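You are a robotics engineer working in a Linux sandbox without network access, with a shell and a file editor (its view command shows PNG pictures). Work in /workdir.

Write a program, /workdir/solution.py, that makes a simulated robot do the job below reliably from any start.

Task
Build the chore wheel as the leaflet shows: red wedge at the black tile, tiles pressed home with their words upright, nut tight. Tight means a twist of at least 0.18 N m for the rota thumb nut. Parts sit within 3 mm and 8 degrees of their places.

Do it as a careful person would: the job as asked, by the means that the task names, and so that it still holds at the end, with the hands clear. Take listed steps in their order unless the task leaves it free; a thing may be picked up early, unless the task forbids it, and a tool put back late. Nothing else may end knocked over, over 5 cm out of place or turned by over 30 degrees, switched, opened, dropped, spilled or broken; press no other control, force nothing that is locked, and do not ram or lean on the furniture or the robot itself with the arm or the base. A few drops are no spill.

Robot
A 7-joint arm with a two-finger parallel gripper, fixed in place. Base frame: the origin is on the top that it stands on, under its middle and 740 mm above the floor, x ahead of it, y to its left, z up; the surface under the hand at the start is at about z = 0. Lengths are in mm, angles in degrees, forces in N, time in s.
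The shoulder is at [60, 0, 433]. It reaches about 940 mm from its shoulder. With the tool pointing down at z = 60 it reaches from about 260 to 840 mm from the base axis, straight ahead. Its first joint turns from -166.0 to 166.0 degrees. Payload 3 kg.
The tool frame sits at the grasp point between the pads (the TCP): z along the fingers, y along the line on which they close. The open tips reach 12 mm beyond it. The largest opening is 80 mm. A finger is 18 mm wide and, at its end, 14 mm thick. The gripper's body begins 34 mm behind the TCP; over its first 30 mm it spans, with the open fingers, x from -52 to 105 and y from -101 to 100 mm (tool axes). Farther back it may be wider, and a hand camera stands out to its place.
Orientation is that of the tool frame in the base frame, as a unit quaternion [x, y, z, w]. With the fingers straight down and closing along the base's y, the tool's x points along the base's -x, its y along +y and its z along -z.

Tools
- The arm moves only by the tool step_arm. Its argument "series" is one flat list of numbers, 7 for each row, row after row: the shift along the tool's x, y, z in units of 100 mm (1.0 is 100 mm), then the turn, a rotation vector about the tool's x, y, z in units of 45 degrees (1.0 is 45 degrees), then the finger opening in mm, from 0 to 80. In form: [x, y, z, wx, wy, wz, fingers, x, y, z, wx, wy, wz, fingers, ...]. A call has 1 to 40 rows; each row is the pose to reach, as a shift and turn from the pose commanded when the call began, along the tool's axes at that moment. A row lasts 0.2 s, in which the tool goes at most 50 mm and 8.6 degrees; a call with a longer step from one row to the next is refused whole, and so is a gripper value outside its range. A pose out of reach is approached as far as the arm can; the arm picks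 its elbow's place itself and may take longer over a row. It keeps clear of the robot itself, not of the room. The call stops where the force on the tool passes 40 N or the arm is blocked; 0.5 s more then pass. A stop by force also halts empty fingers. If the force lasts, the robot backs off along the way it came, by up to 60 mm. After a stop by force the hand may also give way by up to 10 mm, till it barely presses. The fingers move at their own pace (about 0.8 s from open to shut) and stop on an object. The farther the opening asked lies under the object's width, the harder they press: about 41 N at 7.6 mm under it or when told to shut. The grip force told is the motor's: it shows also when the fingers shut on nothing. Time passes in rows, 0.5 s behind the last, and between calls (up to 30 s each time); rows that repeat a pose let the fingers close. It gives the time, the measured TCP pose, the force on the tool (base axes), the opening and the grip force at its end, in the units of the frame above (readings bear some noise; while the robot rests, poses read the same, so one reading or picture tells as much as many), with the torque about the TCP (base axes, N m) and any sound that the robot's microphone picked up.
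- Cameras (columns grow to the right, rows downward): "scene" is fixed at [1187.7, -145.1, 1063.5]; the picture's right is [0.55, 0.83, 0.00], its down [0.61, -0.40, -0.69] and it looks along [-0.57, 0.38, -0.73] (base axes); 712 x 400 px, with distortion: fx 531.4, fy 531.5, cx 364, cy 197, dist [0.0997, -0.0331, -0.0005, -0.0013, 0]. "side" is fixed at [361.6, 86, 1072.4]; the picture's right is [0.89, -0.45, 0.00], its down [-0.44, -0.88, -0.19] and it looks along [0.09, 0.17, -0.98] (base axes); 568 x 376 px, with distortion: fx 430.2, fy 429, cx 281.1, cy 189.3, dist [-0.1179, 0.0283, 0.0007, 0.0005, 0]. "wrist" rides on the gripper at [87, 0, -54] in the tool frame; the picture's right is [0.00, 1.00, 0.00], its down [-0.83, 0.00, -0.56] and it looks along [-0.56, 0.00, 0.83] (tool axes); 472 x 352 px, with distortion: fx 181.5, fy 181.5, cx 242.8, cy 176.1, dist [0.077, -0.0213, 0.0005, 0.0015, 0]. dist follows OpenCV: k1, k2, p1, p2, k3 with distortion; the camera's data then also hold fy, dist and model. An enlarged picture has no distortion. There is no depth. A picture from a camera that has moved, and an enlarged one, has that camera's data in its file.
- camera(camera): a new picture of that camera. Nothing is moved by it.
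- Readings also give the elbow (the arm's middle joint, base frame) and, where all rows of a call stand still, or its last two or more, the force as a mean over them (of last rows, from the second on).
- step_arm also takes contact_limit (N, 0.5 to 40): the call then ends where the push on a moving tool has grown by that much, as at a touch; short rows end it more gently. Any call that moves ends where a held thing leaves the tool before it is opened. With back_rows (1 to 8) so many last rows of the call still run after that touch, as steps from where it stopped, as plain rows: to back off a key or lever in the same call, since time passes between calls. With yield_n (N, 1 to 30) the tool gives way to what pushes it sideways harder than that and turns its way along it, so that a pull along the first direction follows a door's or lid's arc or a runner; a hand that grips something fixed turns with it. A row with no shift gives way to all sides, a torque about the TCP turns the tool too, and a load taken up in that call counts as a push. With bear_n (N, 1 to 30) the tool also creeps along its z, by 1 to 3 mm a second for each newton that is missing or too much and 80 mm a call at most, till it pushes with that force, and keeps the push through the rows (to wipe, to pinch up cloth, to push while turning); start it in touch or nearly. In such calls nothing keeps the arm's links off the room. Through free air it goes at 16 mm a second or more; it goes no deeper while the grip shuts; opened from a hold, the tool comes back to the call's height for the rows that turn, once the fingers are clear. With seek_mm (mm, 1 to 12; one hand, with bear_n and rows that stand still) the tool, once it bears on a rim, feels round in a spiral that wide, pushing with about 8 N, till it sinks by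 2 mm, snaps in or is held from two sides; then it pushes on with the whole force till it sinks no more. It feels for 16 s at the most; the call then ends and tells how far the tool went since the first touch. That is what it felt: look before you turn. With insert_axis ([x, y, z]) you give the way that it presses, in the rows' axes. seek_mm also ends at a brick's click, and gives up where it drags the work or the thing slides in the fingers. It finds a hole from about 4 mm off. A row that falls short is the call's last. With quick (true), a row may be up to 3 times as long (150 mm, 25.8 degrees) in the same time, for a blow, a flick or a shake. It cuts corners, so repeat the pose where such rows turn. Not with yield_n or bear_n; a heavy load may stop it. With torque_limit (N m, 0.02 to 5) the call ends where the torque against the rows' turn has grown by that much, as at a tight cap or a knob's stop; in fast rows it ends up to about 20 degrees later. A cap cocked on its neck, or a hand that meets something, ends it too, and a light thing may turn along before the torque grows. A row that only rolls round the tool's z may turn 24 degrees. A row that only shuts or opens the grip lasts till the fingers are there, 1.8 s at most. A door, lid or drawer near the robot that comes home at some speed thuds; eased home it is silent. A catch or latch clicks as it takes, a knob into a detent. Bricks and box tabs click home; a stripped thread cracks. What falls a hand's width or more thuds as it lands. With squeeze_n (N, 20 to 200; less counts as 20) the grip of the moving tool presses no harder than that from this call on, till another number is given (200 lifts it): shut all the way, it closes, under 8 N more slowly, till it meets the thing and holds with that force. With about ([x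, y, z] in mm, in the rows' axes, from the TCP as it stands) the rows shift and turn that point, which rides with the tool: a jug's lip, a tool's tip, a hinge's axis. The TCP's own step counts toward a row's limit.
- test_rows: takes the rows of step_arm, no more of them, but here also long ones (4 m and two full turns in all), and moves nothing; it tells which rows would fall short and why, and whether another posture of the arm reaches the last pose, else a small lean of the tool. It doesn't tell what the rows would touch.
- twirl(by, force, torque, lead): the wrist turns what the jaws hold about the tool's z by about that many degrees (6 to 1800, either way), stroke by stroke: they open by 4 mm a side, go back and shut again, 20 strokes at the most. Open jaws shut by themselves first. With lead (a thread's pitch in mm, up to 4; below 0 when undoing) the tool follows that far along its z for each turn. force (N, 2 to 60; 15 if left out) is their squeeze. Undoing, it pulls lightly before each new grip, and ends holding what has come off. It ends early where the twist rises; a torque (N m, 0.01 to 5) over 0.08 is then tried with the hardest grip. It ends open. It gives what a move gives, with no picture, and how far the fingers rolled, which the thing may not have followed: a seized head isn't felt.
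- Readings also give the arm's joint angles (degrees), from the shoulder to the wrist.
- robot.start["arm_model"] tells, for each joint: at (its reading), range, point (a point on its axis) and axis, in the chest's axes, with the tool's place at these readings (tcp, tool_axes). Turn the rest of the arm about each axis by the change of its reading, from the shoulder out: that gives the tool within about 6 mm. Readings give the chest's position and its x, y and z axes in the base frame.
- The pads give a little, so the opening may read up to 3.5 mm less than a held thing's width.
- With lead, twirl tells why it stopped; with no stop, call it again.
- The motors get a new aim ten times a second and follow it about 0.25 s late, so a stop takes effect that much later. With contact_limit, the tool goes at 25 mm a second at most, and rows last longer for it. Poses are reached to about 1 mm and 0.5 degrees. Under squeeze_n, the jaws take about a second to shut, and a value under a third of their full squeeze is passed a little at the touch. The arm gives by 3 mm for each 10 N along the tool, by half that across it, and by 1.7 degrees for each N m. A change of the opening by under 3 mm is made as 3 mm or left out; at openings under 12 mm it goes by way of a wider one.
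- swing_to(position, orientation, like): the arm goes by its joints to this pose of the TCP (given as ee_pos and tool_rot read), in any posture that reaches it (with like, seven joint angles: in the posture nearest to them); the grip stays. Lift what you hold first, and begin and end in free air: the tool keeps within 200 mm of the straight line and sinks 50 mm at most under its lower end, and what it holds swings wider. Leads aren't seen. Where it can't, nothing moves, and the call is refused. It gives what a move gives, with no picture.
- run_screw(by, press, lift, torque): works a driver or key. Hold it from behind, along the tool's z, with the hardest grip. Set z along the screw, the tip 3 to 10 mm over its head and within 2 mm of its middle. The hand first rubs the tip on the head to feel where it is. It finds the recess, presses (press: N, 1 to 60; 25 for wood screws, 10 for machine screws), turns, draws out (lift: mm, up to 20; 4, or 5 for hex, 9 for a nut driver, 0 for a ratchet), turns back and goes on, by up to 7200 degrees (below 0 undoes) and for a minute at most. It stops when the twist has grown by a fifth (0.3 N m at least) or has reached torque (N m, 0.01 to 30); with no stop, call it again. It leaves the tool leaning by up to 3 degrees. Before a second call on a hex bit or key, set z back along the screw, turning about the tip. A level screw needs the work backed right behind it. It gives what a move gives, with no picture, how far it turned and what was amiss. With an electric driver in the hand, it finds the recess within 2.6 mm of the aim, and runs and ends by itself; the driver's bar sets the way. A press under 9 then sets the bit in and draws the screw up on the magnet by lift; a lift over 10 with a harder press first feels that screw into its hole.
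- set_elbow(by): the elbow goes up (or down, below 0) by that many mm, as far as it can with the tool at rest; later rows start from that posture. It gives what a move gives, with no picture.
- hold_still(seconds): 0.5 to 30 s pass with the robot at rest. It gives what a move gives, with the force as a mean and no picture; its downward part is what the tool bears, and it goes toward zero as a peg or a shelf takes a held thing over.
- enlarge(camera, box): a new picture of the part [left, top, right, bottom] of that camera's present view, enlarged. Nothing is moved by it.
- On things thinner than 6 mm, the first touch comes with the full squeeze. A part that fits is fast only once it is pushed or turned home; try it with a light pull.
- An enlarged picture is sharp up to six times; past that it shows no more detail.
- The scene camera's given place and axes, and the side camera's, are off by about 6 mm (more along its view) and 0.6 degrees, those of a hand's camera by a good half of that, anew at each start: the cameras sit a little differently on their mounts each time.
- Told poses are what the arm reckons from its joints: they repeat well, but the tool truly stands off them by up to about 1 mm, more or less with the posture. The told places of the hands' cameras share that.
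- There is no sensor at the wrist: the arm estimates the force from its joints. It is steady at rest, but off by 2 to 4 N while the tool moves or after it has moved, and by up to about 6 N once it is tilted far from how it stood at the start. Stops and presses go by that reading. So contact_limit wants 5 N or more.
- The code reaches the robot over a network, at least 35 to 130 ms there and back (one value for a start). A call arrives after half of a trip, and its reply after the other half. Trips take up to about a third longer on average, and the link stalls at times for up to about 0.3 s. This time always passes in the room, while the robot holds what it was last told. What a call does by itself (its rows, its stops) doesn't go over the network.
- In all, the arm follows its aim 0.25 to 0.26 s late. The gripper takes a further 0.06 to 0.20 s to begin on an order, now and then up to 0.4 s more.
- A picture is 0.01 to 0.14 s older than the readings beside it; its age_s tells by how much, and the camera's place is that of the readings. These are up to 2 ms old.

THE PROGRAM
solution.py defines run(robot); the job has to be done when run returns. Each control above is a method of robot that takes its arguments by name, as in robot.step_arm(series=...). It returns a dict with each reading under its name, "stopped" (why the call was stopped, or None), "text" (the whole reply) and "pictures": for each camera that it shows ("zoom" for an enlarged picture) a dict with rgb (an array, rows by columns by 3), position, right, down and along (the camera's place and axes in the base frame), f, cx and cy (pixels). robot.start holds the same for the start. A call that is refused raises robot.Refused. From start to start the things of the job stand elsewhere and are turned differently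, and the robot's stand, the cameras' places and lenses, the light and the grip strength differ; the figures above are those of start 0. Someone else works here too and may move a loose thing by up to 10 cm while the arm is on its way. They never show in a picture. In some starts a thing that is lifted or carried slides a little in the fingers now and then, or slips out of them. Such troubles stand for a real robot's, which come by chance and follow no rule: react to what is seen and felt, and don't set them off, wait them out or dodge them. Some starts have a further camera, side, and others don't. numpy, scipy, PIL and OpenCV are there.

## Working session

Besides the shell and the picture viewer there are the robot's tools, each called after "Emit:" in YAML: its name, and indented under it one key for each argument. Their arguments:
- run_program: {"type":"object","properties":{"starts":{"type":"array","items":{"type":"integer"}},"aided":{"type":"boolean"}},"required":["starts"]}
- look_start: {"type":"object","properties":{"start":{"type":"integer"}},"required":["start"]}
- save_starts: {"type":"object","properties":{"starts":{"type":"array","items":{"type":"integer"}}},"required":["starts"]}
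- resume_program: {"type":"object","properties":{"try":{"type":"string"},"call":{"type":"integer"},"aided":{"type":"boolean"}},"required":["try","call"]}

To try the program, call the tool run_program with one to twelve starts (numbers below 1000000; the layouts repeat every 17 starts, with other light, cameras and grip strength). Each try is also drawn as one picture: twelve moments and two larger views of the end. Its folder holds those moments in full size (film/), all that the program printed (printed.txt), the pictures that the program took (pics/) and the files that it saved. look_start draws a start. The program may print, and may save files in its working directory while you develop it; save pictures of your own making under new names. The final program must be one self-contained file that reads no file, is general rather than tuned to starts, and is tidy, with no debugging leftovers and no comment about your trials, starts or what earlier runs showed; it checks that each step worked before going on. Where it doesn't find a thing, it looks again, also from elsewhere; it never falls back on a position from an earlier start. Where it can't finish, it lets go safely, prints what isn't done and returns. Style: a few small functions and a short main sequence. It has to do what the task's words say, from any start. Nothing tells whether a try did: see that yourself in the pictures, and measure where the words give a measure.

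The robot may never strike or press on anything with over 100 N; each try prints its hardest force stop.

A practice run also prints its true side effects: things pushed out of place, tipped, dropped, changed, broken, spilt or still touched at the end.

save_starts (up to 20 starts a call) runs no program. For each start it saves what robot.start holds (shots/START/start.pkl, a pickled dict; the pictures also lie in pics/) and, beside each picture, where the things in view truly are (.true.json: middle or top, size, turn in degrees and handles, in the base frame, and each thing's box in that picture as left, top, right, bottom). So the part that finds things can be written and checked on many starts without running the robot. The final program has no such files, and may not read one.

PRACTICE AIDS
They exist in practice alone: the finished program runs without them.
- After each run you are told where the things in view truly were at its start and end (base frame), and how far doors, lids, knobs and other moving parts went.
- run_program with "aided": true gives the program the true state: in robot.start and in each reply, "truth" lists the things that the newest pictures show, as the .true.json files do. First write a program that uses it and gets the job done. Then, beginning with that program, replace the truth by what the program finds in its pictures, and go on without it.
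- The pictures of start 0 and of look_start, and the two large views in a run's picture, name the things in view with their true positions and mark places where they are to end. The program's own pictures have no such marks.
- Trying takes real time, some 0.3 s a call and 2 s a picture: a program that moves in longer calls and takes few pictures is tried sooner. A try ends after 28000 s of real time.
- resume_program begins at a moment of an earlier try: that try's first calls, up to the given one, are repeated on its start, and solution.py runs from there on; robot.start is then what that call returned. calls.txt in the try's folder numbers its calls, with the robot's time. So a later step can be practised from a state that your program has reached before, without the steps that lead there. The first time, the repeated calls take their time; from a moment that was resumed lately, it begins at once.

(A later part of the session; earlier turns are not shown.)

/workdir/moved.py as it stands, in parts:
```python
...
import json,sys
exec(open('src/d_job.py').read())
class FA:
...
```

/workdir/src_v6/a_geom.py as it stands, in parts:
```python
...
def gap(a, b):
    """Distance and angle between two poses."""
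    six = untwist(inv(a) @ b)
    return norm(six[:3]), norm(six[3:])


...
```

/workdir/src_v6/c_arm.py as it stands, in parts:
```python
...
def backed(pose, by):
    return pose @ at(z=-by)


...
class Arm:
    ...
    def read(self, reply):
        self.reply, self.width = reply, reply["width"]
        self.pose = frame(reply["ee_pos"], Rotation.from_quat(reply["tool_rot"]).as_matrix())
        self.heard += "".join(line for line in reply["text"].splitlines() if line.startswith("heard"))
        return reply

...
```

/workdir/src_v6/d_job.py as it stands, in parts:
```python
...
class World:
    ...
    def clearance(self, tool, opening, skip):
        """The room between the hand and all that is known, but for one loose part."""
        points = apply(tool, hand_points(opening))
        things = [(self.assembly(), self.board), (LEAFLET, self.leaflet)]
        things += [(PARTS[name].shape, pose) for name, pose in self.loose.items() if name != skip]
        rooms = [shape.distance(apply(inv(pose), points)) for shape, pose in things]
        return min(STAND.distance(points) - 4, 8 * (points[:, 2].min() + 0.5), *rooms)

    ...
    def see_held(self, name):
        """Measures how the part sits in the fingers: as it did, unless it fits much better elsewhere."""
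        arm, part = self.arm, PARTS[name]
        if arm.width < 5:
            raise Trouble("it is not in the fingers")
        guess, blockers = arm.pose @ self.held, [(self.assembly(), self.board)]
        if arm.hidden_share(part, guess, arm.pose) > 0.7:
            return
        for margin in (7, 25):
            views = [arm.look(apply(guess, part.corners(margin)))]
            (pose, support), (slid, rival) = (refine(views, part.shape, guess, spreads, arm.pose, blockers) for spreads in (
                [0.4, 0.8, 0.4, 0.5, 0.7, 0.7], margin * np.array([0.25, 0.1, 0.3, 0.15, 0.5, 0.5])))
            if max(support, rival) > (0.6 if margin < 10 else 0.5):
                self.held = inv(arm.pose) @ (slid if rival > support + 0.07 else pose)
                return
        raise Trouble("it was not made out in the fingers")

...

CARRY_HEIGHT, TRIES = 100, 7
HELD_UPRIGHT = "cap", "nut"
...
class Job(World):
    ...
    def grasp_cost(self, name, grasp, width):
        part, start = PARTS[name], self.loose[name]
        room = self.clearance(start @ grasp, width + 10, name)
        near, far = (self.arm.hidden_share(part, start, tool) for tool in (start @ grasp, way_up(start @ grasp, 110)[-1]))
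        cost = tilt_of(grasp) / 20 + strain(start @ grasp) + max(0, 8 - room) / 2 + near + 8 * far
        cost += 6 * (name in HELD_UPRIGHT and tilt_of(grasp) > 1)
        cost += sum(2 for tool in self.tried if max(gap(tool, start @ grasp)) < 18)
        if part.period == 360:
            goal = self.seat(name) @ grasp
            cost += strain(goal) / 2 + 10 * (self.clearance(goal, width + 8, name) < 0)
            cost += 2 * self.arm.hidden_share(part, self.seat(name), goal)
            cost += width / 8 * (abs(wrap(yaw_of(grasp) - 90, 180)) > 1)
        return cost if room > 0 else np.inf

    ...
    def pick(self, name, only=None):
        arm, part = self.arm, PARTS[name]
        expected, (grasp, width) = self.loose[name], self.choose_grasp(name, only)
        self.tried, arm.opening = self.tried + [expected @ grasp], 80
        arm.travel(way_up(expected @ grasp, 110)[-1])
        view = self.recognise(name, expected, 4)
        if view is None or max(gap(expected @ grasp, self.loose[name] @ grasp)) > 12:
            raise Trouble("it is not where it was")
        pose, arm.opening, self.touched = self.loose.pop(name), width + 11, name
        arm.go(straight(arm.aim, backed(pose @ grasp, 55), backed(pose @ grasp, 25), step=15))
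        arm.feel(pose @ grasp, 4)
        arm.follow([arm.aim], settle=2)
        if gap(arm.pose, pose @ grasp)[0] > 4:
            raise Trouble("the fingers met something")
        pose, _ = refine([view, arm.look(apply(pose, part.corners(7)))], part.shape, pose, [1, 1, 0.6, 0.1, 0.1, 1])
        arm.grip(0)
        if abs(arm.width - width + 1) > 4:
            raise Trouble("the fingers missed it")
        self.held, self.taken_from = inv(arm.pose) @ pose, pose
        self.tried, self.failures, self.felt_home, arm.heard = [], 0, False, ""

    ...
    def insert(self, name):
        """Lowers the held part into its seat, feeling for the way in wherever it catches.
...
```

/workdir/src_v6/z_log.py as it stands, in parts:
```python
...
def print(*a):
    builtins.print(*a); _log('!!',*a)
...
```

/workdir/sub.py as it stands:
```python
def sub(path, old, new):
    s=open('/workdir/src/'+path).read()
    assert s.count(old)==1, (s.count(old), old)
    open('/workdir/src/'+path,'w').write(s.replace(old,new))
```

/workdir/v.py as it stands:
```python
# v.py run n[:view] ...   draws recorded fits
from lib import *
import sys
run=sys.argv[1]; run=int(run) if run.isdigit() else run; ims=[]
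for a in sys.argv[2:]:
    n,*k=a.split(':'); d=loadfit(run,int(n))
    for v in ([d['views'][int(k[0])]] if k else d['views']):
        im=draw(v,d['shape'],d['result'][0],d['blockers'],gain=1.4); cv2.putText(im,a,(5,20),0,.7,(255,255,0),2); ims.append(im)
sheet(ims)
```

View /workdir/runs/058_start96/film.png

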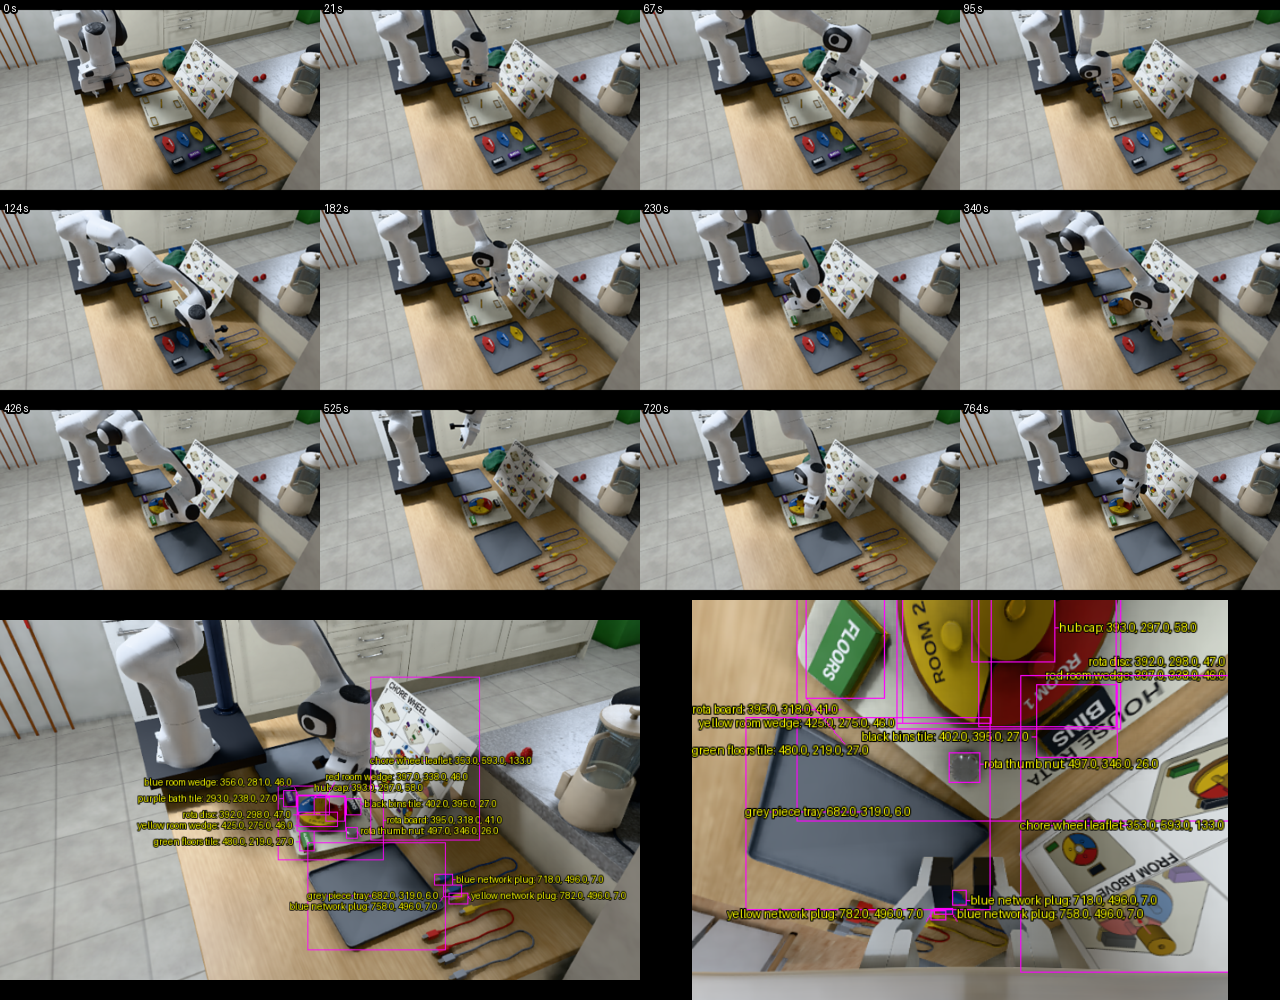

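```bash
cd /workdir && F='see_wheel|see_board|NOT SEEN|examine<survey|back_out|unwind|shows_seated|BOARD|find_board|let_go'; echo 96; tail -22 runs/058_start96/log.txt | grep -vE "$F" | cut -c1-170; echo 90; awk '/GRASP red/{f=1} /GRASP cap/{f=0} f' runs/058_start90/log.txt | grep -vE "$F" | cut -c1-200; echo 94;  awk '/GRASP purple/{f=1} /GRASP green/{f=0} f' runs/058_start94/log.txt | grep -vE "$F" | cut -c1-220
```

```text
96
WEDGES True ['nut']
OVERLOOK [489.32 342.79   0.  ] True t 742.9
SEEN nut [497.  347.1  19.2] 0 0 sure 0.69 like 1.00
GRASP nut yaw 45 lean 0 30 [558.02  38.46  35.2   45.  ] t 742.9
  [262] examine<recognise<pick [-0.89 -1.72  1.04  0.01 -0.02 -0.04] 0.76
SEEN nut [496.1 345.3  20.2] 0 0 sure 0.76 like 1.00
    feel<pick [496.5 345.4  36.1] F [-1.4, -0.7, -2.5] w 40.9 j [0, 1, 16, -7] t 755.1 
    pick [496.4 345.3  36.1] F [-1.3, -0.7, -2.5] w 40.9 j [0, 1, 16, -7] t 756.3 
  [263] pick [ 0.64  0.53 -1.91  0.03 -0.06  0.15] 0.69
    grip<pick [496.4 345.3  36.1] F [-1.2, -0.6, -2.5] w 29.1 j [0, 1, 16, -7] t 757.7 
    go<travel [95.65 56.27 28.24  0.18 -0.09  5.95] F [0.7, -1.3, -2.7] w 0.0 j [-1, 1, 22, -7] t 759.2 stopped in row 5: the held thing left the tool; the commanded pose
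!! nut - it slipped out of the fingers
!! Not done (gave up): nut
90
GRASP red wedge yaw 90 lean 0 13 [617.76  22.51  27.09  88.66] t 337.4
  [104] examine<recognise<pick [-0.21  1.02  1.05  0.02 -0.02  0.11] 0.9
SEEN red wedge [629.7 202.1   4.1] -1 0 sure 0.90 like 1.00
    feel<pick [630.8 237.4  28. ] F [1.3, -1.6, 1.6] w 24.1 j [-4, 8, 24, -71] t 349.1 
    pick [630.7 237.3  28. ] F [1.3, -1.5, 1.6] w 24.1 j [-4, 8, 24, -71] t 350.2 
  [105] pick [-0.01 -0.15  0.29  0.09 -0.03 -0.  ] 0.88
    grip<pick [630.7 237.3  28. ] F [1.9, -1.6, 1.4] w 12.6 j [-4, 7, 24, -71] t 351.9 
    go<travel [ 252.56 -110.32   66.74    0.06   -0.22   -1.25] F [0.3, -0.9, 0.3] w 0.0 j [-4, 6, 30, -70] t 353.3 stopped in row 5: the held thing left the tool; the commanded pose is now the measur
!! red wedge - it slipped out of the fingers
OVERLOOK [376.   313.43  -0.  ] True t 365.2
OVERLOOK [628.82 238.76   0.  ] True t 372.4
SEEN red wedge [629.1 192.7   4.4] -1 0 sure 0.93 like 1.00
GRASP red wedge yaw 90 lean 0 13 [613.56  21.83  28.42  89.28] t 372.4
  [119] examine<recognise<pick [-0.58  0.28 -0.02  0.02 -0.02 -0.21] 0.89
SEEN red wedge [628.4 193.    4.4] -1 0 sure 0.89 like 1.00
    feel<pick [629.2 228.6  28.2] F [1.1, -1.0, 1.8] w 24.1 j [6, -12, 23, -60] t 387.9 
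    pick [629.2 228.5  28.3] F [1.1, -0.9, 1.8] w 24.1 j [6, -12, 23, -60] t 389.1 
  [120] pick [-0.07  0.01 -0.14  0.09 -0.02 -0.02] 0.87
    grip<pick [629.2 228.5  28.3] F [0.5, -1.8, 1.3] w 12.6 j [6, -12, 23, -59] t 390.4 
  [123] see_held<bring<fit_in [-0.24  0.52  0.53  0.53  0.45 -3.06] 0.67
  [124] see_held<bring<fit_in [-0.4   0.01  0.66  0.01  0.52 -3.96] 0.69
    go<bring [-0.36  1.03  9.1   0.42  0.01  0.09] F [-0.1, 0.1, 0.7] w 12.9 j [5, -14, 8, -29] t 400.1 
    feel<insert [0.31 1.79 3.3  0.34 0.1  0.09] F [2.5, 0.3, 2.0] w 12.9 j [5, -14, 8, -29] t 402.6 stopped in row 8: touch
    feel<insert [-0.06  2.16  2.8   0.51  0.26  0.17] F [4.7, 2.0, 8.3] w 12.9 j [5, -14, 8, -29] t 404.0 
  [127] see_held<insert<fit_in [-0.56  0.31  0.09 -0.86  4.04 -0.08] 0.84
  [128] see_held<insert<fit_in [-0.57  0.34 -0.08 -0.83  4.98 -0.11] 0.87
    insert<fit_in [-3.65  1.39  2.76 -3.38  1.25 -4.  ] F [1.3, -0.7, 0.5] w 12.9 j [4, -13, 7, -25] t 415.8 the tool went since the first touch: [-3.1, 0.1, 0.1] | stopped in row 2: it sank and bears
    feel<insert [-3.4   1.29  2.27 -3.62  1.35 -4.08] F [0.3, -2.2, 7.3] w 12.9 j [4, -13, 7, -25] t 416.9 
  [129] see_held<insert<fit_in [ 1.12 -1.73  0.14  1.52 -0.29 -0.48] 0.57
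  [130] see_held<insert<fit_in [ 0.2   0.14 -0.34  0.59  2.19 -6.53] 0.79
    insert<fit_in [-2.28 -1.15  3.31 -5.05  0.68  1.62] F [0.6, -0.7, 2.7] w 12.9 j [4, -13, 6, -25] t 423.8 the tool went since the first touch: [1.1, -1.4, 0.7] | stopped in row 2: it sank and bears
    feel<insert [-2.31 -0.88  2.92 -5.12  0.76  1.62] F [1.2, -1.6, 1.2] w 12.9 j [5, -13, 7, -25] t 425.2 stopped in row 4: touch
  [131] see_held<insert<fit_in [-0.22 -0.12  0.12 -0.36 -0.04 -0.21] 0.85
  [132] see_held<insert<fit_in [-0.29 -0.16  0.17 -0.42 -0.08 -0.28] 0.84
    insert<fit_in [-2.89 -1.65  2.42 -5.16  1.32  3.9 ] F [3.1, -1.6, 8.9] w 12.9 j [5, -14, 7, -26] t 442.3 the tool went since the first touch: [-0.7, -1.2, -0.2]
    feel<insert [-3.5  -1.24  2.42 -5.16  1.35  3.41] F [1.5, -1.7, 1.8] w 12.9 j [5, -14, 7, -26] t 443.6 stopped in row 3: touch
  [133] see_held<insert<fit_in [-0.07 -0.    0.16  0.07  0.35 -0.21] 0.85
  [134] see_held<insert<fit_in [-0.11  0.06  0.19  0.12  0.38 -0.15] 0.85
!! red wedge - it does not go in
OVERLOOK [375.33 313.35   0.  ] True t 456.0
  [147] see_held<bring<fit_in [ 0.06 -0.15 -0.15 -0.08 -0.08 -0.37] 0.68
  [148] see_held<bring<fit_in [ 0.13 -0.39 -0.26 -0.29 -0.05 -0.71] 0.68
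    go<bring [-0.14 -0.46 10.41  0.04  0.14 -0.14] F [1.3, 3.6, 1.7] w 12.9 j [8, 18, 0, -53] t 469.5 
    go<bring [-0.38 -0.45  9.71  0.02 -0.02 -0.15] F [2.4, 2.7, 2.0] w 12.9 j [8, 18, 0, -53] t 470.8 
    go<bring [-0.48 -0.44  9.71  0.02 -0.02 -0.15] F [2.3, 2.7, 1.9] w 12.9 j [8, 18, 0, -53] t 472.2 
    feel<insert [-0.25 -0.46  5.41  0.04  0.14 -0.14] F [0.5, 0.7, 1.4] w 12.9 j [8, 17, -1, -53] t 474.2 stopped in row 7: touch
    feel<insert [-0.09 -0.47  5.51  0.02 -0.02 -0.15] F [1.6, 1.8, 1.9] w 12.9 j [8, 17, -1, -53] t 475.7 stopped in row 4: touch
  [151] see_held<insert<fit_in [-0.2  -0.23  0.06 -0.29  0.57 -0.08] 0.81
  [152] see_held<insert<fit_in [-0.32  0.06  0.18 -0.05  0.59  0.28] 0.82
    insert<fit_in [ 0.1   1.28  3.77 -1.03  0.56 -3.52] F [5.0, -3.4, 7.4] w 12.9 j [6, 18, 0, -49] t 492.7 the tool went since the first touch: [0.2, 1.9, -1.8]
    feel<insert [-0.84  0.79  3.77 -0.92  0.79 -3.6 ] F [2.7, -2.1, 2.6] w 12.9 j [7, 17, -1, -49] t 494.1 stopped in row 4: touch
  [153] see_held<insert<fit_in [-0.49 -0.23  0.3  -0.49  0.71  1.77] 0.5
  [154] see_held<insert<fit_in [ 0.21 -0.13  0.42  0.34  3.91  4.12] 0.8
    insert<fit_in [-0.44 -0.77  3.19 -4.74  2.77 -8.4 ] F [1.0, -1.2, -0.9] w 12.9 j [7, 16, 0, -48] t 506.8 the tool went since the first touch: [1.5, 0.4, 0.0] | stopped in row 2: it sank and bears 
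    feel<insert [-0.21 -0.86  2.99 -4.67  2.68 -8.4 ] F [1.0, -0.9, -0.6] w 12.9 j [8, 16, 0, -48] t 508.0 stopped in row 3: touch
  [155] see_held<insert<fit_in [ 0.27  0.82 -0.07  0.2  -0.24 -2.36] 0.83
  [156] see_held<insert<fit_in [ 0.2   0.58 -0.03 -0.2  -0.3  -3.  ] 0.84
    insert<fit_in [ 0.88 -3.7   3.05 -4.47  2.4  -5.91] F [-0.8, -0.5, 1.6] w 12.9 j [8, 16, 1, -48] t 514.1 the tool went since the first touch: [1.8, -2.7, 0.3] | stopped in row 2: it sank and bears
    feel<insert [ 1.04 -3.38  2.94 -4.4   2.31 -5.92] F [0.7, -1.8, 1.6] w 12.9 j [8, 16, 1, -48] t 515.5 stopped in row 3: touch
  [157] see_held<insert<fit_in [-0.11 -0.31  0.06 -0.23  0.01  0.45] 0.8
  [158] see_held<insert<fit_in [-0.2  -0.13  0.16 -0.03 -0.11  0.83] 0.79
!! red wedge - it does not go in
    feel<put_down [ 247.3  -133.22  -29.11    0.16   -0.11   -4.42] F [0.9, 0.2, 0.2] w 12.9 j [9, 11, 15, -74] t 528.0 stopped in row 14: touch
    feel<put_down [ 247.57 -132.91  -29.11   -0.23    0.01   -4.42] F [0.3, 1.0, 0.8] w 12.9 j [8, 11, 16, -73] t 529.2 stopped in row 3: touch
    put_down<recover [630.  227.3  29. ] F [0.7, 1.2, 0.3] w 18.0 j [8, 11, 15, -74] t 533.1 
OVERLOOK [376.12 310.58  -0.  ] True t 548.2
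OVERLOOK [628.92 228.5    0.  ] True t 555.1
SEEN red wedge [629.9 190.8   4.4] 0 0 sure 0.93 like 1.00
GRASP red wedge yaw 90 lean 0 13 [612.96  21.67  28.37  90.31] t 555.1
  [172] examine<recognise<pick [-0.3   0.89  0.02  0.02 -0.01 -0.18] 0.89
SEEN red wedge [629.4 191.7   4.4] 0 0 sure 0.89 like 1.00
    feel<pick [629.1 227.4  28.3] F [0.9, -0.6, 0.5] w 23.5 j [5, -12, 23, -61] t 571.2 
    pick [629.1 227.3  28.4] F [1.0, -0.6, 0.5] w 23.5 j [5, -12, 23, -61] t 572.3 
  [173] pick [-0.08 -0.04  0.05  0.07 -0.02 -0.01] 0.88
    grip<pick [629.  227.3  28.3] F [1.0, -0.5, 0.4] w 12.9 j [5, -12, 23, -61] t 573.6 
  [176] see_held<bring<fit_in [-0.22  0.36  0.15 -0.29 -0.35  0.04] 0.68
  [177] see_held<bring<fit_in [-0.35  0.32  0.25 -0.34 -0.44 -0.08] 0.68
    go<bring [ 0.45 -0.22 10.4   0.3   0.1   0.02] F [0.7, 1.7, 0.9] w 12.9 j [2, -14, 8, -28] t 583.4 
    go<bring [ 0.32 -0.29  9.9  -0.1   0.16  0.02] F [-0.1, 1.7, 1.8] w 12.9 j [2, -14, 8, -28] t 584.7 
    go<bring [ 0.28 -0.2  10.   -0.1  -0.   -0.3 ] F [1.5, 3.8, 1.7] w 12.9 j [2, -14, 8, -27] t 586.1 
    feel<insert [-0.89  0.05  5.6  -0.27  0.32 -0.3 ] F [1.9, 1.5, 2.6] w 12.9 j [2, -14, 8, -27] t 587.9 stopped in row 6: touch
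    feel<insert [-0.68  0.03  5.6  -0.11  0.32 -0.3 ] F [1.7, 1.9, 2.5] w 12.9 j [2, -14, 8, -27] t 589.2 stopped in row 4: touch
  [180] see_held<insert<fit_in [-0.31  0.35  0.12  0.13  0.76  0.31] 0.78
  [181] see_held<insert<fit_in [-0.39  0.38  0.13  0.17  0.95  0.38] 0.79
    insert<fit_in [ 2.24  0.23 -0.82 -1.52  0.33 -1.74] F [0.8, -2.4, 2.6] w 12.6 j [2, -14, 9, -26] t 600.8 the tool went since the first touch: [3.3, 0.1, -6.0] | stopped in row 2: it sank and bears
    feel<insert [ 2.34  0.23 -0.82 -1.52  0.33 -1.74] F [1.4, -2.6, 1.5] w 12.6 j [2, -14, 9, -26] t 601.5 
  [182] see_held<insert<fit_in [ 0.13  0.18 -0.3   0.48 -0.03  0.93] 0.88
  [183] see_held<insert<fit_in [ 0.32  0.53 -0.53  0.89  0.38  1.67] 0.88
SEATED red wedge spin -7.9 t 606.7
WEDGES True ['cap', 'nut']
94
GRASP purple tile yaw 90 lean 40 56 [664.71  27.67  27.99 175.47] t 61.7
  [22] examine<recognise<pick [-0.57  0.97  0.66  0.03  0.    0.09] 0.95
SEEN purple tile [647.7 308.2   4.6] 86 0 sure 1.95 like 0.80
    feel<pick [648.3 308.5  28.2] F [-2.0, 0.4, 1.4] w 67.1 j [4, -113, 24, -44] t 83.5 
    pick [648.4 308.6  28.6] F [-1.9, 0.5, 1.4] w 67.1 j [4, -113, 24, -43] t 84.7 
  [23] pick [-0.19  0.    0.35  0.11  0.01 -0.01] 0.9
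    grip<pick [648.4 308.6  28.5] F [-1.9, 0.6, 1.6] w 55.0 j [4, -113, 24, -43] t 86.6 
    go<bring [-0.35 -0.4  72.53 -0.15 -0.22 -0.06] F [-1.8, 0.4, 0.1] w 55.0 j [25, -35, 51, 6] t 94.1 out of reach, approached as far as the arm can: row 2 (row 2: the arm would meet the robot's body; short by 15.0 mm a
    go<bring [-0.35 -0.3  72.53 -0.15 -0.22 -0.06] F [-1.8, 0.5, 0.2] w 55.0 j [25, -35, 51, 6] t 94.9 out of reach, approached as far as the arm can: row 1 (row 1: the arm would meet the robot's body; short by 27.0 mm a
    go<bring [-0.35 -0.4  72.53 -0.15 -0.22 -0.06] F [-1.8, 0.4, 0.1] w 55.0 j [25, -35, 51, 6] t 95.6 out of reach, approached as far as the arm can: row 1 (row 1: the arm would meet the robot's body; short by 38.0 mm a
!! purple tile - the arm fell short
OVERLOOK [280.22 294.56  -0.  ] True t 106.5
!! purple tile - there is no way to its place
    feel<put_down [461.71  70.59 -12.94  -0.02  -0.22  83.77] F [-3.1, 1.3, 2.6] w 55.0 j [-14, -108, 13, -35] t 121.8 stopped in row 13: touch
    feel<put_down [462.13  71.18 -13.34  -0.02  -0.22  83.77] F [-2.8, 1.0, 2.5] w 55.0 j [-14, -108, 13, -36] t 123.2 stopped in row 4: touch
    put_down<recover [648.9 308.7  28.2] F [-2.9, 1.3, 1.2] w 60.1 j [-14, -106, 12, -37] t 127.2 
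OVERLOOK [280.26 295.3   -0.  ] True t 142.7
OVERLOOK [647.68 307.99   0.  ] True t 148.7
SEEN purple tile [648.5 309.1   4. ] 86 0 sure 1.97 like 0.83
SEEN purple tile, upside down [648.5 309.1   4. ] 86 0 sure 0.96 like 1.00
SEEN purple tile, on its side [645.3 309.5   1. ] 86 0 sure 0.76 like 1.00
SEEN green tile [654.5 394.5   4.3] 86 0 sure 1.90 like 0.85
SEEN blue wedge [534.6 278.1   3.5] -5 0 sure 0.89 like 1.00
SEEN black tile [641.1 222.6   3.3] 86 0 sure 1.91 like 0.85
GRASP purple tile yaw 0 lean 20 24 [664.75  27.71  27.62  85.71] t 148.7
  [35] examine<recognise<pick [ 0.02 -0.17  0.8  -0.   -0.05 -0.08] 0.94
SEEN purple tile [648.7 309.2   4.8] 86 0 sure 1.94 like 0.80
    feel<pick [648.7 309.   27.9] F [-2.5, -0.6, 0.3] w 35.0 j [3, -24, 53, -38] t 167.6 
    pick [648.7 309.2  28.1] F [-2.5, -0.6, 0.5] w 35.0 j [3, -24, 53, -38] t 168.8 
  [36] pick [ 0.02  0.11 -0.1  -0.01 -0.08  0.  ] 0.91
    grip<pick [648.7 309.1  28. ] F [-2.5, -0.6, 0.5] w 23.1 j [3, -24, 53, -38] t 170.2 
  [38] see_held<bring<fit_in [-0.13  0.06  0.59 -0.03 -0.69 -0.01] 0.9
  [39] see_held<bring<fit_in [-0.32  0.06  0.83 -0.13 -1.04 -0.04] 0.91
    go<bring [ 0.06  0.23  8.79 -0.25 -0.05  0.09] F [-2.0, -3.0, 0.6] w 23.1 j [26, 39, 3, 10] t 181.1 
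    feel<insert [ 0.49  0.46  0.89 -0.14 -0.17  0.07] F [-2.2, -1.3, 5.2] w 23.1 j [25, 39, 2, 10] t 183.1 
  [41] see_held<insert<fit_in [-0.04  0.12  0.12  0.16 -0.16  0.36] 0.94
  [42] see_held<insert<fit_in [-0.58  0.24  0.63  0.41 -0.83  0.66] 0.94
    press<fit_in [ 0.52 -0.14 -0.24 -0.39 -0.33 -0.1 ] F [-1.4, -2.7, 1.7] w 23.1 j [25, 39, 1, 10] t 185.1 heard: snap | stopped in row 7: touch
SEATED purple tile spin 0 t 190.2
```

```bash
cd /workdir && for s in 99 101; do echo $s; grep -B7 -A6 '!! green' runs/058_start$s/log.txt | grep -vE 'see_wheel|back_out|unwind|find_board' | cut -c1-170; grep -E "SEEN green" runs/058_start$s/log.txt; done; echo 82; grep -B7  '!! green' runs/048_start82/log.txt | cut -c1-170;  grep -E "SEEN green" runs/048_start82/log.txt | cut -c1-100
```

```text
99
  [31] shows_seated<sits<is_home [-0.07 -0.39  0.81  1.09  0.1   0.39] 0.97
SEATED purple tile spin 0 t 109.8
GRASP green tile yaw 90 lean 0 56 [784.45  29.4   25.84 173.59] t 109.8
  [32] examine<recognise<pick [-1.08  0.39  0.11  0.11 -0.01 -0.06] 0.88
SEEN green tile [742.9 384.    4.5] 84 0 sure 1.88 like 0.85
    feel<pick [740.8 382.6  34.1] F [-1.6, -1.7, 0.3] w 67.0 j [27, -30, 64, -139] t 120.9 out of reach, approached as far as the arm can: row 6 (row 6: the arm is stretc
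    pick [740.7 382.5  34. ] F [-1.6, -1.6, 0.3] w 67.0 j [27, -30, 64, -139] t 122.2 
!! green tile - the fingers met something
OVERLOOK [377.78 337.23   0.  ] True t 134.9
BOARD [378.45 336.57   0.49] 1.5478644039852745 spin 0
OVERLOOK [742.93 384.02   0.  ] True t 144.2
SEEN green tile [743.5 385.    4.3] 84 0 sure 1.87 like 0.84
SEEN green tile [742.9 384.    4.5] 84 0 sure 1.88 like 0.85
SEEN green tile [742.4 384.5   4.2] 83 0 sure 1.93 like 0.84
SEEN green tile, upside down [742.6 384.5   4. ] 83 0 sure 0.97 like 1.00
SEEN green tile, on its side [739.4 384.8   2.1] 84 0 sure 0.71 like 1.00
SEEN green tile [742.9 384.    4.7] 84 0 sure 1.91 like 0.84
101
GRASP green tile yaw 90 lean 0 56 [687.23 -59.6   25.55  90.39] t 118.7
  [34] examine<recognise<pick [-0.85  1.42  0.6   0.11  0.   -0.04] 0.88
SEEN green tile [ 406.9 -591.3    4.7] 0 0 sure 1.88 like 0.83
    feel<pick [ 407.1 -591.7   26. ] F [0.1, -0.9, 1.1] w 67.1 j [-7, 12, 33, -157] t 129.7 
    pick [ 407.2 -591.7   26. ] F [-0.1, -0.7, 1.0] w 67.1 j [-7, 12, 33, -157] t 130.9 
  [35] pick [ 0.01 -0.42  0.41  0.03  0.   -0.18] 0.47
    grip<pick [ 407.1 -591.7   26. ] F [0.1, -0.8, 1.0] w 0.0 j [-7, 12, 33, -157] t 132.8 
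!! green tile - the fingers missed it
OVERLOOK [ 296.45 -247.72    0.  ] True t 147.8
BOARD [ 295.74 -248.38    0.6 ] -90.11461759710352 spin 0
SEEN green tile [ 407.8 -592.7    4. ] 0 0 sure 1.84 like 0.84
SEEN green tile [ 406.9 -591.3    4.7] 0 0 sure 1.88 like 0.83
SEEN green tile [ 316.7 -585.     3.8] 0 0 sure 1.95 like 0.84
SEEN green tile, upside down [ 316.5 -585.     3.4] 0 0 sure 0.95 like 1.00
NOT SEEN green tile, on its side [ 318.3 -587.9    2.7] 0 0 sure 0.00 like 1.00
SEEN green tile [ 316.3 -584.2    4.5] 0 0 sure 1.91 like 0.82
82
  [25] shows_seated<sits<is_home [-0.24 -0.17  0.86  1.37  0.19  0.43] 0.97
SEATED purple tile spin 0 t 111.2
GRASP green tile yaw 90 lean 0 56 [783.96  29.44  25.34 173.6 ] t 111.2
  [26] recognise<pick [-1.17  0.27  0.68  0.11 -0.01 -0.14] 0.88
SEEN green tile (array([742.34, 384.16,   4.52]), np.float64(83.5), np.float64(0.1), np.float32(0.81))
    feel<pick [741.1 383.3  34.2] F [-0.9, 0.2, 1.5] w 67.0 j [5, -6, 63, -143] t 121.8 out of reach, approached as far as the arm can: row 6 (row 6: the arm is stretched
    pick [741.  383.3  34.3] F [-0.9, 0.2, 1.2] w 67.0 j [5, -6, 63, -143] t 123.0 
!! green tile - the fingers met something
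SEEN green tile (array([742.77, 385.28,   3.84]), np.float64(83.6), np.float64(0.1), np.float32(0.81
SEEN green tile (array([742.34, 384.16,   4.52]), np.float64(83.5), np.float64(0.1), np.float32(0.81
SEEN green tile (array([742.31, 384.52,   3.86]), np.float64(83.6), np.float64(0.0), np.float32(0.81
SEEN green tile (array([742.42, 384.  ,   4.73]), np.float64(83.4), np.float64(0.0), np.float32(0.81
```

```bash
cd /workdir && grep -E "\[(121|122|125|126|174|175|178|179)\]" runs/058_start90/log.txt | cut -c1-120; python3 v.py 058_start90 123 126:1 128 176 179:1 183
```

```text
  [121] see_board<bring<fit_in [-0.48  0.5   0.2   0.   -0.02 -0.09] 0.72
  [122] see_wheel<see_board<bring [-0.44  0.44  0.13  0.01 -0.02 -0.04] 0.74
  [125] see_board<see_seat<bring [-0.3  -0.55 -0.09 -0.09 -0.04 -0.13] 0.74
  [126] see_wheel<see_board<see_seat [-0.4   0.6   0.14  0.1   0.01  0.18] 0.71
  [174] see_board<bring<fit_in [-0.34 -0.31 -0.07 -0.07  0.1  -0.14] 0.72
  [175] see_wheel<see_board<bring [-0.22 -0.98  0.61  0.04  0.04 -0.03] 0.66
  [178] see_board<see_seat<bring [ 0.19 -0.08  0.05 -0.05 -0.   -0.02] 0.81
  [179] see_wheel<see_board<see_seat [-0.23 -1.03  0.6  -0.01  0.19  0.15] 0.65
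```

View /tmp/m.jpg

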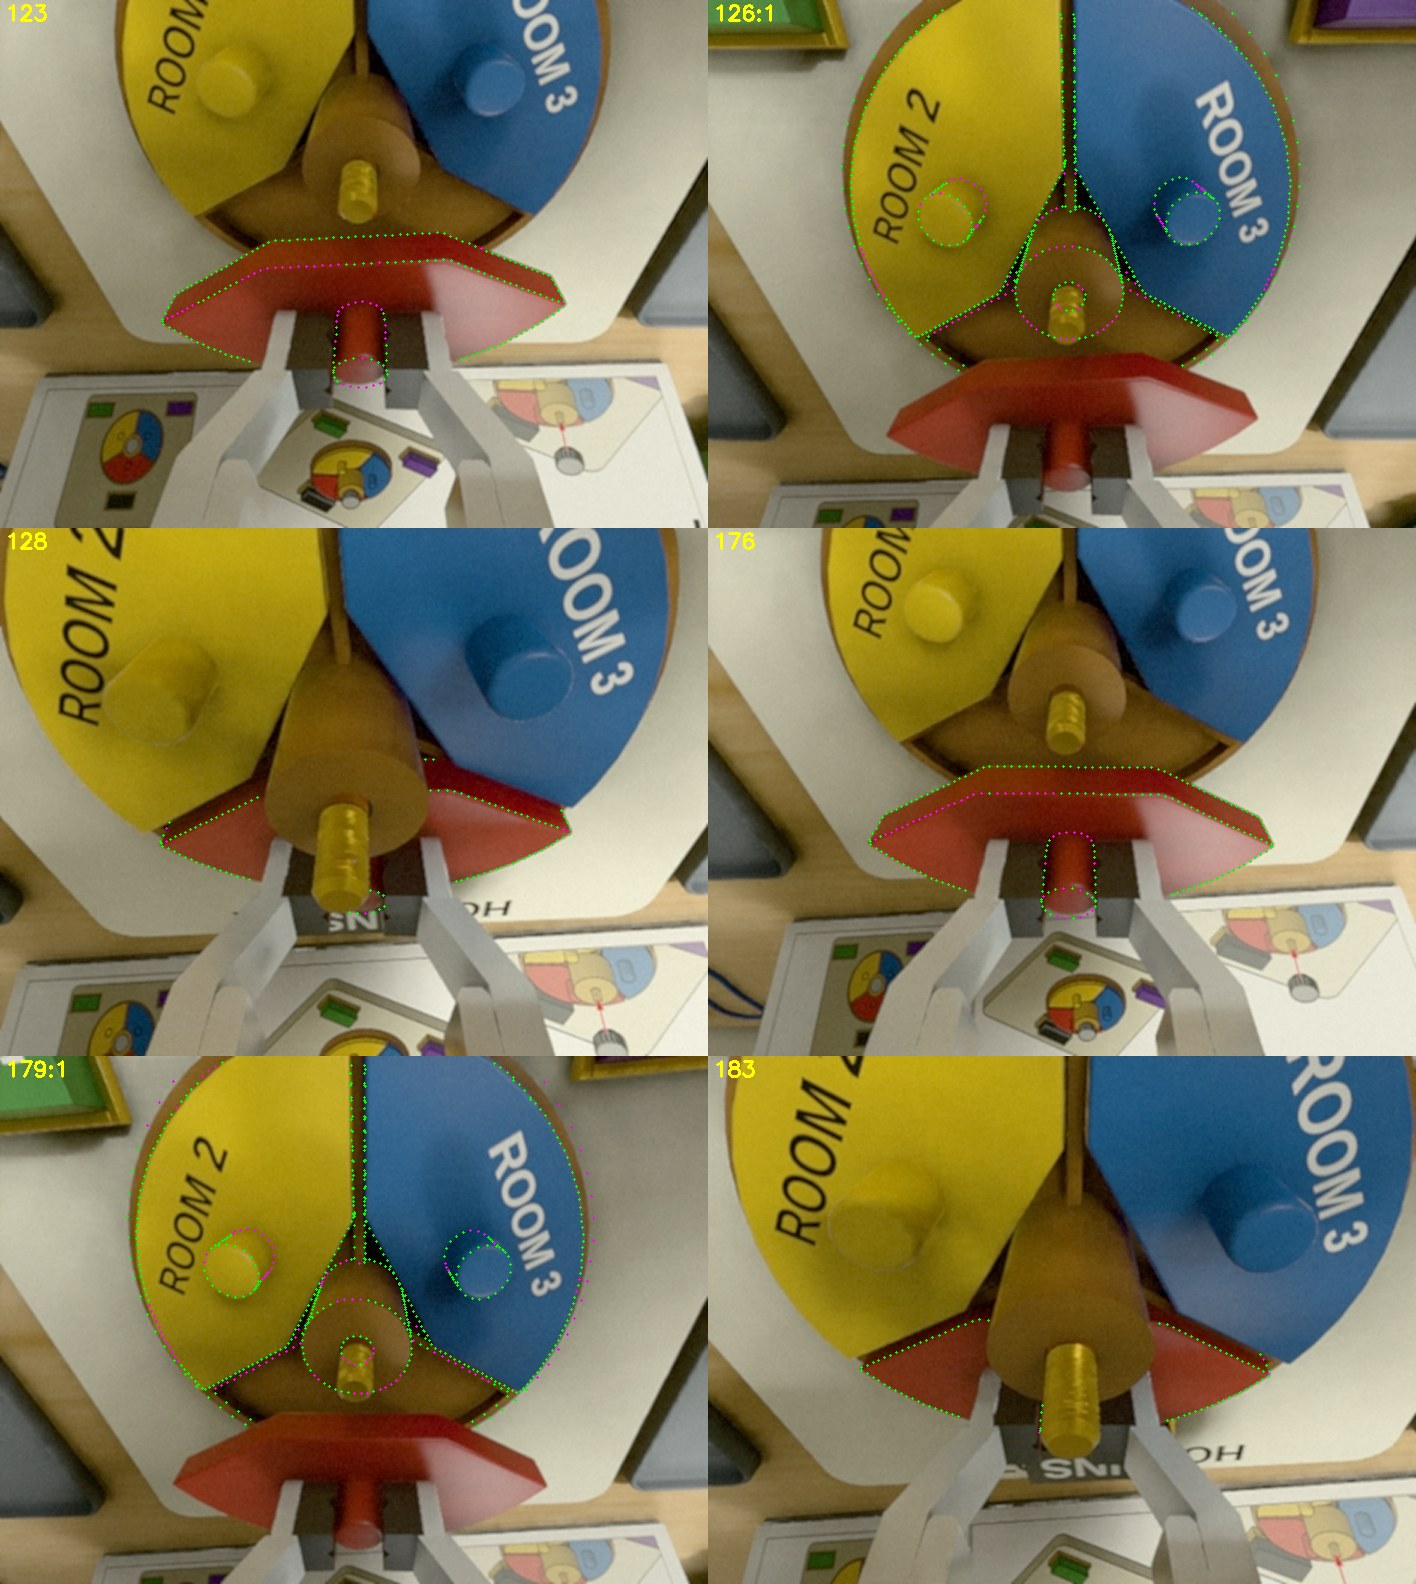

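```bash
cd /workdir && cat > /tmp/w1.py <<'E'
import re,glob,numpy as np
for f in sorted(glob.glob('runs/0[45]8_*/log.txt')):
    L=open(f).read().split('\n'); out=[]; cur=None
    for i,l in enumerate(L):
        if l.startswith('GRASP'): cur=l.split()[1] if 'wedge' in l else None
        if not cur: continue
        if 'see_held<bring' in l and 'see_held<bring' in L[i+1]:
            v=[[float(x) for x in re.findall(r'-?\d+\.\d*',k.split('[',2)[2])] for k in (l,L[i+1])]
            out.append(f'| {cur[0]}'+(f' tw{v[0][5]:.1f}/{v[1][5]:.1f} p{v[0][4]:.1f}/{v[1][4]:.1f}' if max(abs(v[1][5]),abs(v[1][4]))>1.2 else ''))
        m=re.match(r'\s+(feel<insert|insert)\S* \[([^\]]*)\]',l)
        if m:
            z=float(m.group(2).split()[2]); s=('S' if m.group(1)=='insert' else '')+f'{z:.1f}'
            if s[0]=='S' or not re.match(r'S?-?\d',out[-1]): out.append(s)
        if l.startswith('!!'): out.append('!')
    print(f[5:16],*out)
E
python3 /tmp/w1.py
```

```text
048_start82 | b tw3.1/3.7 p0.8/0.9 0.4 | y -0.1 | r 0.5
048_start83 | b 0.8 | y 0.5 | r 0.0
048_start84 | b 0.2 | y 3.9 S-1.3 | r 0.4
048_start85 | b 6.0 S-0.1 | y 0.0 | r tw-0.0/0.1 p-0.8/1.4 -0.0
048_start86 | b 0.4 | y -0.1 | r 0.6
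048_start87 | b 5.8 | y tw-3.4/-4.6 p0.1/-0.0 3.5 S3.3 S2.1 S-1.1 ! ! | r 4.7 S-1.2
048_start88
048_start89 | b tw2.5/3.1 p0.9/1.1 0.9 | y -0.1 | r 0.7
058_start10 | b 0.5 | y 0.3 | r -0.1
058_start10 | b 0.7 | y 0.1 | r 0.3
058_start90 | b 0.4 | y 0.1 ! | r tw-3.1/-4.0 p0.5/0.5 3.3 S2.8 S3.3 S2.4 ! | r 5.4 S3.8 S3.2 S3.0 ! | r 5.6 S-0.8
058_start91 | b 0.4 | y 0.0 | r 0.7
058_start92 | b tw-3.5/-4.3 p1.1/1.4 0.7 | y tw1.8/3.4 p0.9/1.0 5.6 S-0.1 | r tw1.3/7.9 p-0.2/2.9 -0.1
058_start93 | b tw2.4/2.9 p0.5/0.5 0.2 | y 0.1 | r 4.9 S3.2 S4.3 S-0.1
058_start94 | b 0.1 | y 0.3 | r 0.5
058_start95 | b 5.8 S0.1 | y 0.2 | r 0.3
058_start96 | b 5.7 S-0.5 | y tw2.5/3.1 p0.3/0.2 0.3 | r 0.3
058_start97 | b 0.0 | y -0.2 | r 0.6
058_start98 | b 0.3 | y 0.1 | r 0.6
058_start99 | b 0.3 | y 0.2 | r 0.5
```

```bash
cd /workdir && F='see_wheel|NOT SEEN|examine<survey|back_out|unwind|shows_seated|find_board|let_go|see_held'; awk '/GRASP spacer/{f=1} /GRASP disc/{f=0} f' runs/058_start92/log.txt | grep -vE "$F" | cut -c1-200; for s in 90 92 93 96 97; do python3 - <<E
import numpy as np
L=[eval(l[6:]) for l in open('runs/058_start$s/state.txt')]
print($s,*['%.0f,%.0f'%(s[0][0][3],s[0][1][3]) for s in L])
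E
done
```

```text
GRASP spacer yaw 75 lean 42 40 [273.7   62.14  19.58  75.11] t 226.2
  [56] examine<recognise<pick [-0.25 -0.01  0.6  -0.    0.   -0.48] 0.98
SEEN spacer [187.6 242.    4.2] 0 0 sure 0.98 like 1.00
    feel<pick [188.  241.4  19.5] F [-0.4, 0.4, 3.0] w 50.8 j [-14, 10, 41, -14] t 235.9 
    pick [188.  241.6  19.6] F [-0.4, 0.4, 2.7] w 50.8 j [-14, 10, 41, -14] t 237.1 
  [57] pick [-0.05  0.07 -0.06  0.03 -0.   -0.17] 0.96
    grip<pick [188.  241.6  19.6] F [-0.2, 0.2, 3.1] w 38.0 j [-14, 10, 41, -14] t 238.5 
    go<travel [-10.93   3.14  82.01  -0.05  -0.2  -71.24] F [0.6, 0.3, 0.3] w 0.0 j [-26, 37, 70, 2] t 243.3 stopped in row 21: the held thing left the tool; the commanded pose is now the measured one
!! spacer - it slipped out of the fingers
OVERLOOK [391.17 277.16   0.  ] True t 254.3
BOARD [391.54 276.32   0.04] 0.7199057331657822 spin 0
  [59] see_board<see_seat<sits [-0.09  0.19  0.22  0.05  0.02 -0.15] 0.81
  [61] see_board<see_seat<sits [-0.25  0.24  0.11  0.03 -0.01  0.1 ] 0.76
NOT SEATED spacer spin 0 t 271.3
OVERLOOK [380.2  280.19   0.  ] True t 277.1
SEEN spacer [364.4 282.9  17.8] 0 0 sure 0.98 like 1.00
GRASP spacer yaw 45 lean 42 40 [415.54  42.91  33.75  44.79] t 277.1
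  [64] examine<recognise<pick [-0.01  0.37 -0.08  0.01 -0.01  0.14] 0.99
SEEN spacer [364.4 283.3  17.7] 0 0 sure 0.99 like 1.00
    feel<pick [370.9 289.4  43. ] F [1.3, -0.8, 2.1] w 51.3 j [-30, 27, 67, -20] t 286.3 stopped in row 5: touch
    feel<pick [368.  286.4  39. ] F [1.5, -0.3, 2.7] w 51.1 j [-30, 28, 66, -20] t 287.9 stopped in row 4: touch
    feel<pick [367.1 286.2  38.3] F [0.7, 0.1, 2.1] w 50.9 j [-30, 27, 66, -20] t 289.0 stopped in row 2: touch
    feel<pick [366.4 286.   37.2] F [0.9, 0.0, 1.2] w 50.9 j [-30, 27, 66, -20] t 290.3 stopped in row 2: touch
    feel<pick [365.7 284.8  35.4] F [-0.9, 0.9, 0.5] w 50.9 j [-30, 27, 66, -20] t 291.7 stopped in row 2: touch
    feel<pick [365.2 284.8  35.6] F [2.8, 3.2, 2.3] w 50.9 j [-30, 28, 66, -20] t 292.5 
    pick [365.2 284.7  35.6] F [2.9, 3.3, 2.5] w 50.9 j [-30, 28, 66, -20] t 293.7 
  [65] pick [-0.02 -0.02  0.22  0.   -0.   -0.18] 0.58
    grip<pick [364.7 283.3  35. ] F [3.7, 0.1, 4.3] w 37.4 j [-29, 28, 66, -20] t 296.4 
  [66] see_board<bring<fit_in [-11.4    1.19  -0.49  -0.02   0.08  -0.28] 0.83
  [71] see_board<see_seat<bring [ 0.12  0.22  0.11 -0.05  0.07  0.01] 0.82
    go<bring [  0.29  -0.08  67.52   0.27   0.03 -45.17] F [-2.4, 0.3, 2.3] w 37.4 j [-33, 46, 79, -2] t 303.7 
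    go<bring [  0.29  -0.08  67.52   0.27   0.03 -45.17] F [-2.3, 0.5, 2.2] w 37.4 j [-33, 46, 79, -2] t 305.1 
    go<bring [ -0.69   0.12  67.36  -0.37   0.05 -45.05] F [-1.9, -0.2, 2.3] w 37.4 j [-33, 46, 79, -2] t 306.5 
    feel<insert [ -0.25  -0.1   11.86  -0.37   0.05 -45.05] F [-3.0, 2.4, 0.9] w 37.4 j [-30, 49, 76, -4] t 315.1 
    feel<insert [  0.25   0.18   0.09  -0.17   0.25 -45.03] F [-4.6, -0.8, 5.7] w 37.4 j [-29, 50, 76, -4] t 317.5 
  [74] see_board<see_seat<sits [-0.09  0.07 -0.07 -0.07 -0.11  0.01] 0.82
SEATED spacer spin 0 t 323.2
90 377,315 376,315 376,314 376,314 376,313 376,313 376,313 373,306 373,305 372,304 372,304
92 392,280 392,277 391,277 391,277 380,278 380,278 380,279 380,279 380,278 380,278 378,279 378,279
93 328,295 328,296 327,295 327,295 327,295 326,295 327,295 327,293 327,292 328,291 328,291
96 392,303 393,303 393,303 392,304 393,303 393,298 393,298 393,299 393,298
97 233,-240 232,-239 231,-239 231,-240 231,-239 230,-239 231,-239 231,-239 231,-239 228,-232 228,-232
```

```bash
cd /workdir && python3 - <<'E'
import sys; sys.path.insert(0,'/workdir')
from sub import sub
sub('d_job.py','''        room = self.clearance(start @ grasp, width + 10, name)
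''','''        room = min(self.clearance(backed(start @ grasp, back), width + 10 + back / 3, name) for back in (0, 20, 40, 60))
''')
sub('d_job.py','CARRY_HEIGHT, TRIES = 100, 7','CARRY_HEIGHT, TRIES = 100, 12')
sub('d_job.py','''        if gap(arm.pose, pose @ grasp)[0] > 4:
''','''        if gap(arm.pose, pose @ grasp)[0] > min(2 + 2 * len(self.tried), 9):
''')
sub('d_job.py','''                self.held = inv(arm.pose) @ (slid if rival > support + 0.07 else pose)
''','''                self.held = inv(arm.pose) @ (slid if rival > support + 0.07 * (gap(guess, pose)[1] < 1.7) else pose)
''')
E
cat > /tmp/g1.py <<'E'
import sys,glob,time,numpy as np
def load(d):
    g={}; exec(''.join(open(f'/workdir/{d}/{f}.py').read() for f in 'a_geom a2_parts b_vision b2_find c_arm d_job'.split()),g); return g
A,B=load('src_v6'),load('src')
for f in sorted(glob.glob('runs/058_*/state.txt')):
    b,s,c,l,loose=eval(open(f).readline()[6:]); out=[]
    res=[]
    for g in (A,B):
        arm=g['Arm'].__new__(g['Arm']); arm.camera=np.array(c); job=g['Job'](arm); job.board=np.array(b); job.leaflet=np.array(l)
        job.loose={k:np.array(v) for k,v in loose.items()}; job.built=['purple tile']; r={}; t=time.time()
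        for n in g['ORDER'][1:]:
            if n in job.loose:
                part=g['PARTS'][n]; o=[(yaw,lean,w) for yaw,w in part.grips for lean in ((42,47) if n=='spacer' else (0,20,33,40,47))]
                cs=np.array([job.grasp_cost(n,g['grasp_on'](part,y,le),w) for y,le,w in o]); k=cs.argmin(); r[n]=(o[k],round(cs[k],1),int((cs<np.inf).sum())); del job.loose[n]
            job.built.append(n)
        res.append(r); dt=time.time()-t
    print(f[5:18],'%.1fs'%dt,[(n,res[0][n],res[1][n]) for n in res[0] if res[0][n][:2]!=res[1][n][:2]])
E
python3 /tmp/g1.py
```

```text
058_start100/ 16.4s []
058_start101/ 16.0s []
058_start90/s 16.7s []
058_start91/s 16.3s []
058_start92/s 16.2s []
058_start93/s 16.2s []
058_start94/s 16.4s []
058_start95/s 16.3s []
058_start96/s 16.3s []
058_start97/s 15.7s []
058_start98/s 16.3s [('spacer', ((90, 47, 40), np.float64(2.4), 6), ((75, 42, 40), np.float64(2.7), 4)), ('nut', ((90, 47, 30), np.float64(8.4), 7), ((90, 40, 30), np.float64(8.8), 5))]
058_start99/s 17.0s []
```

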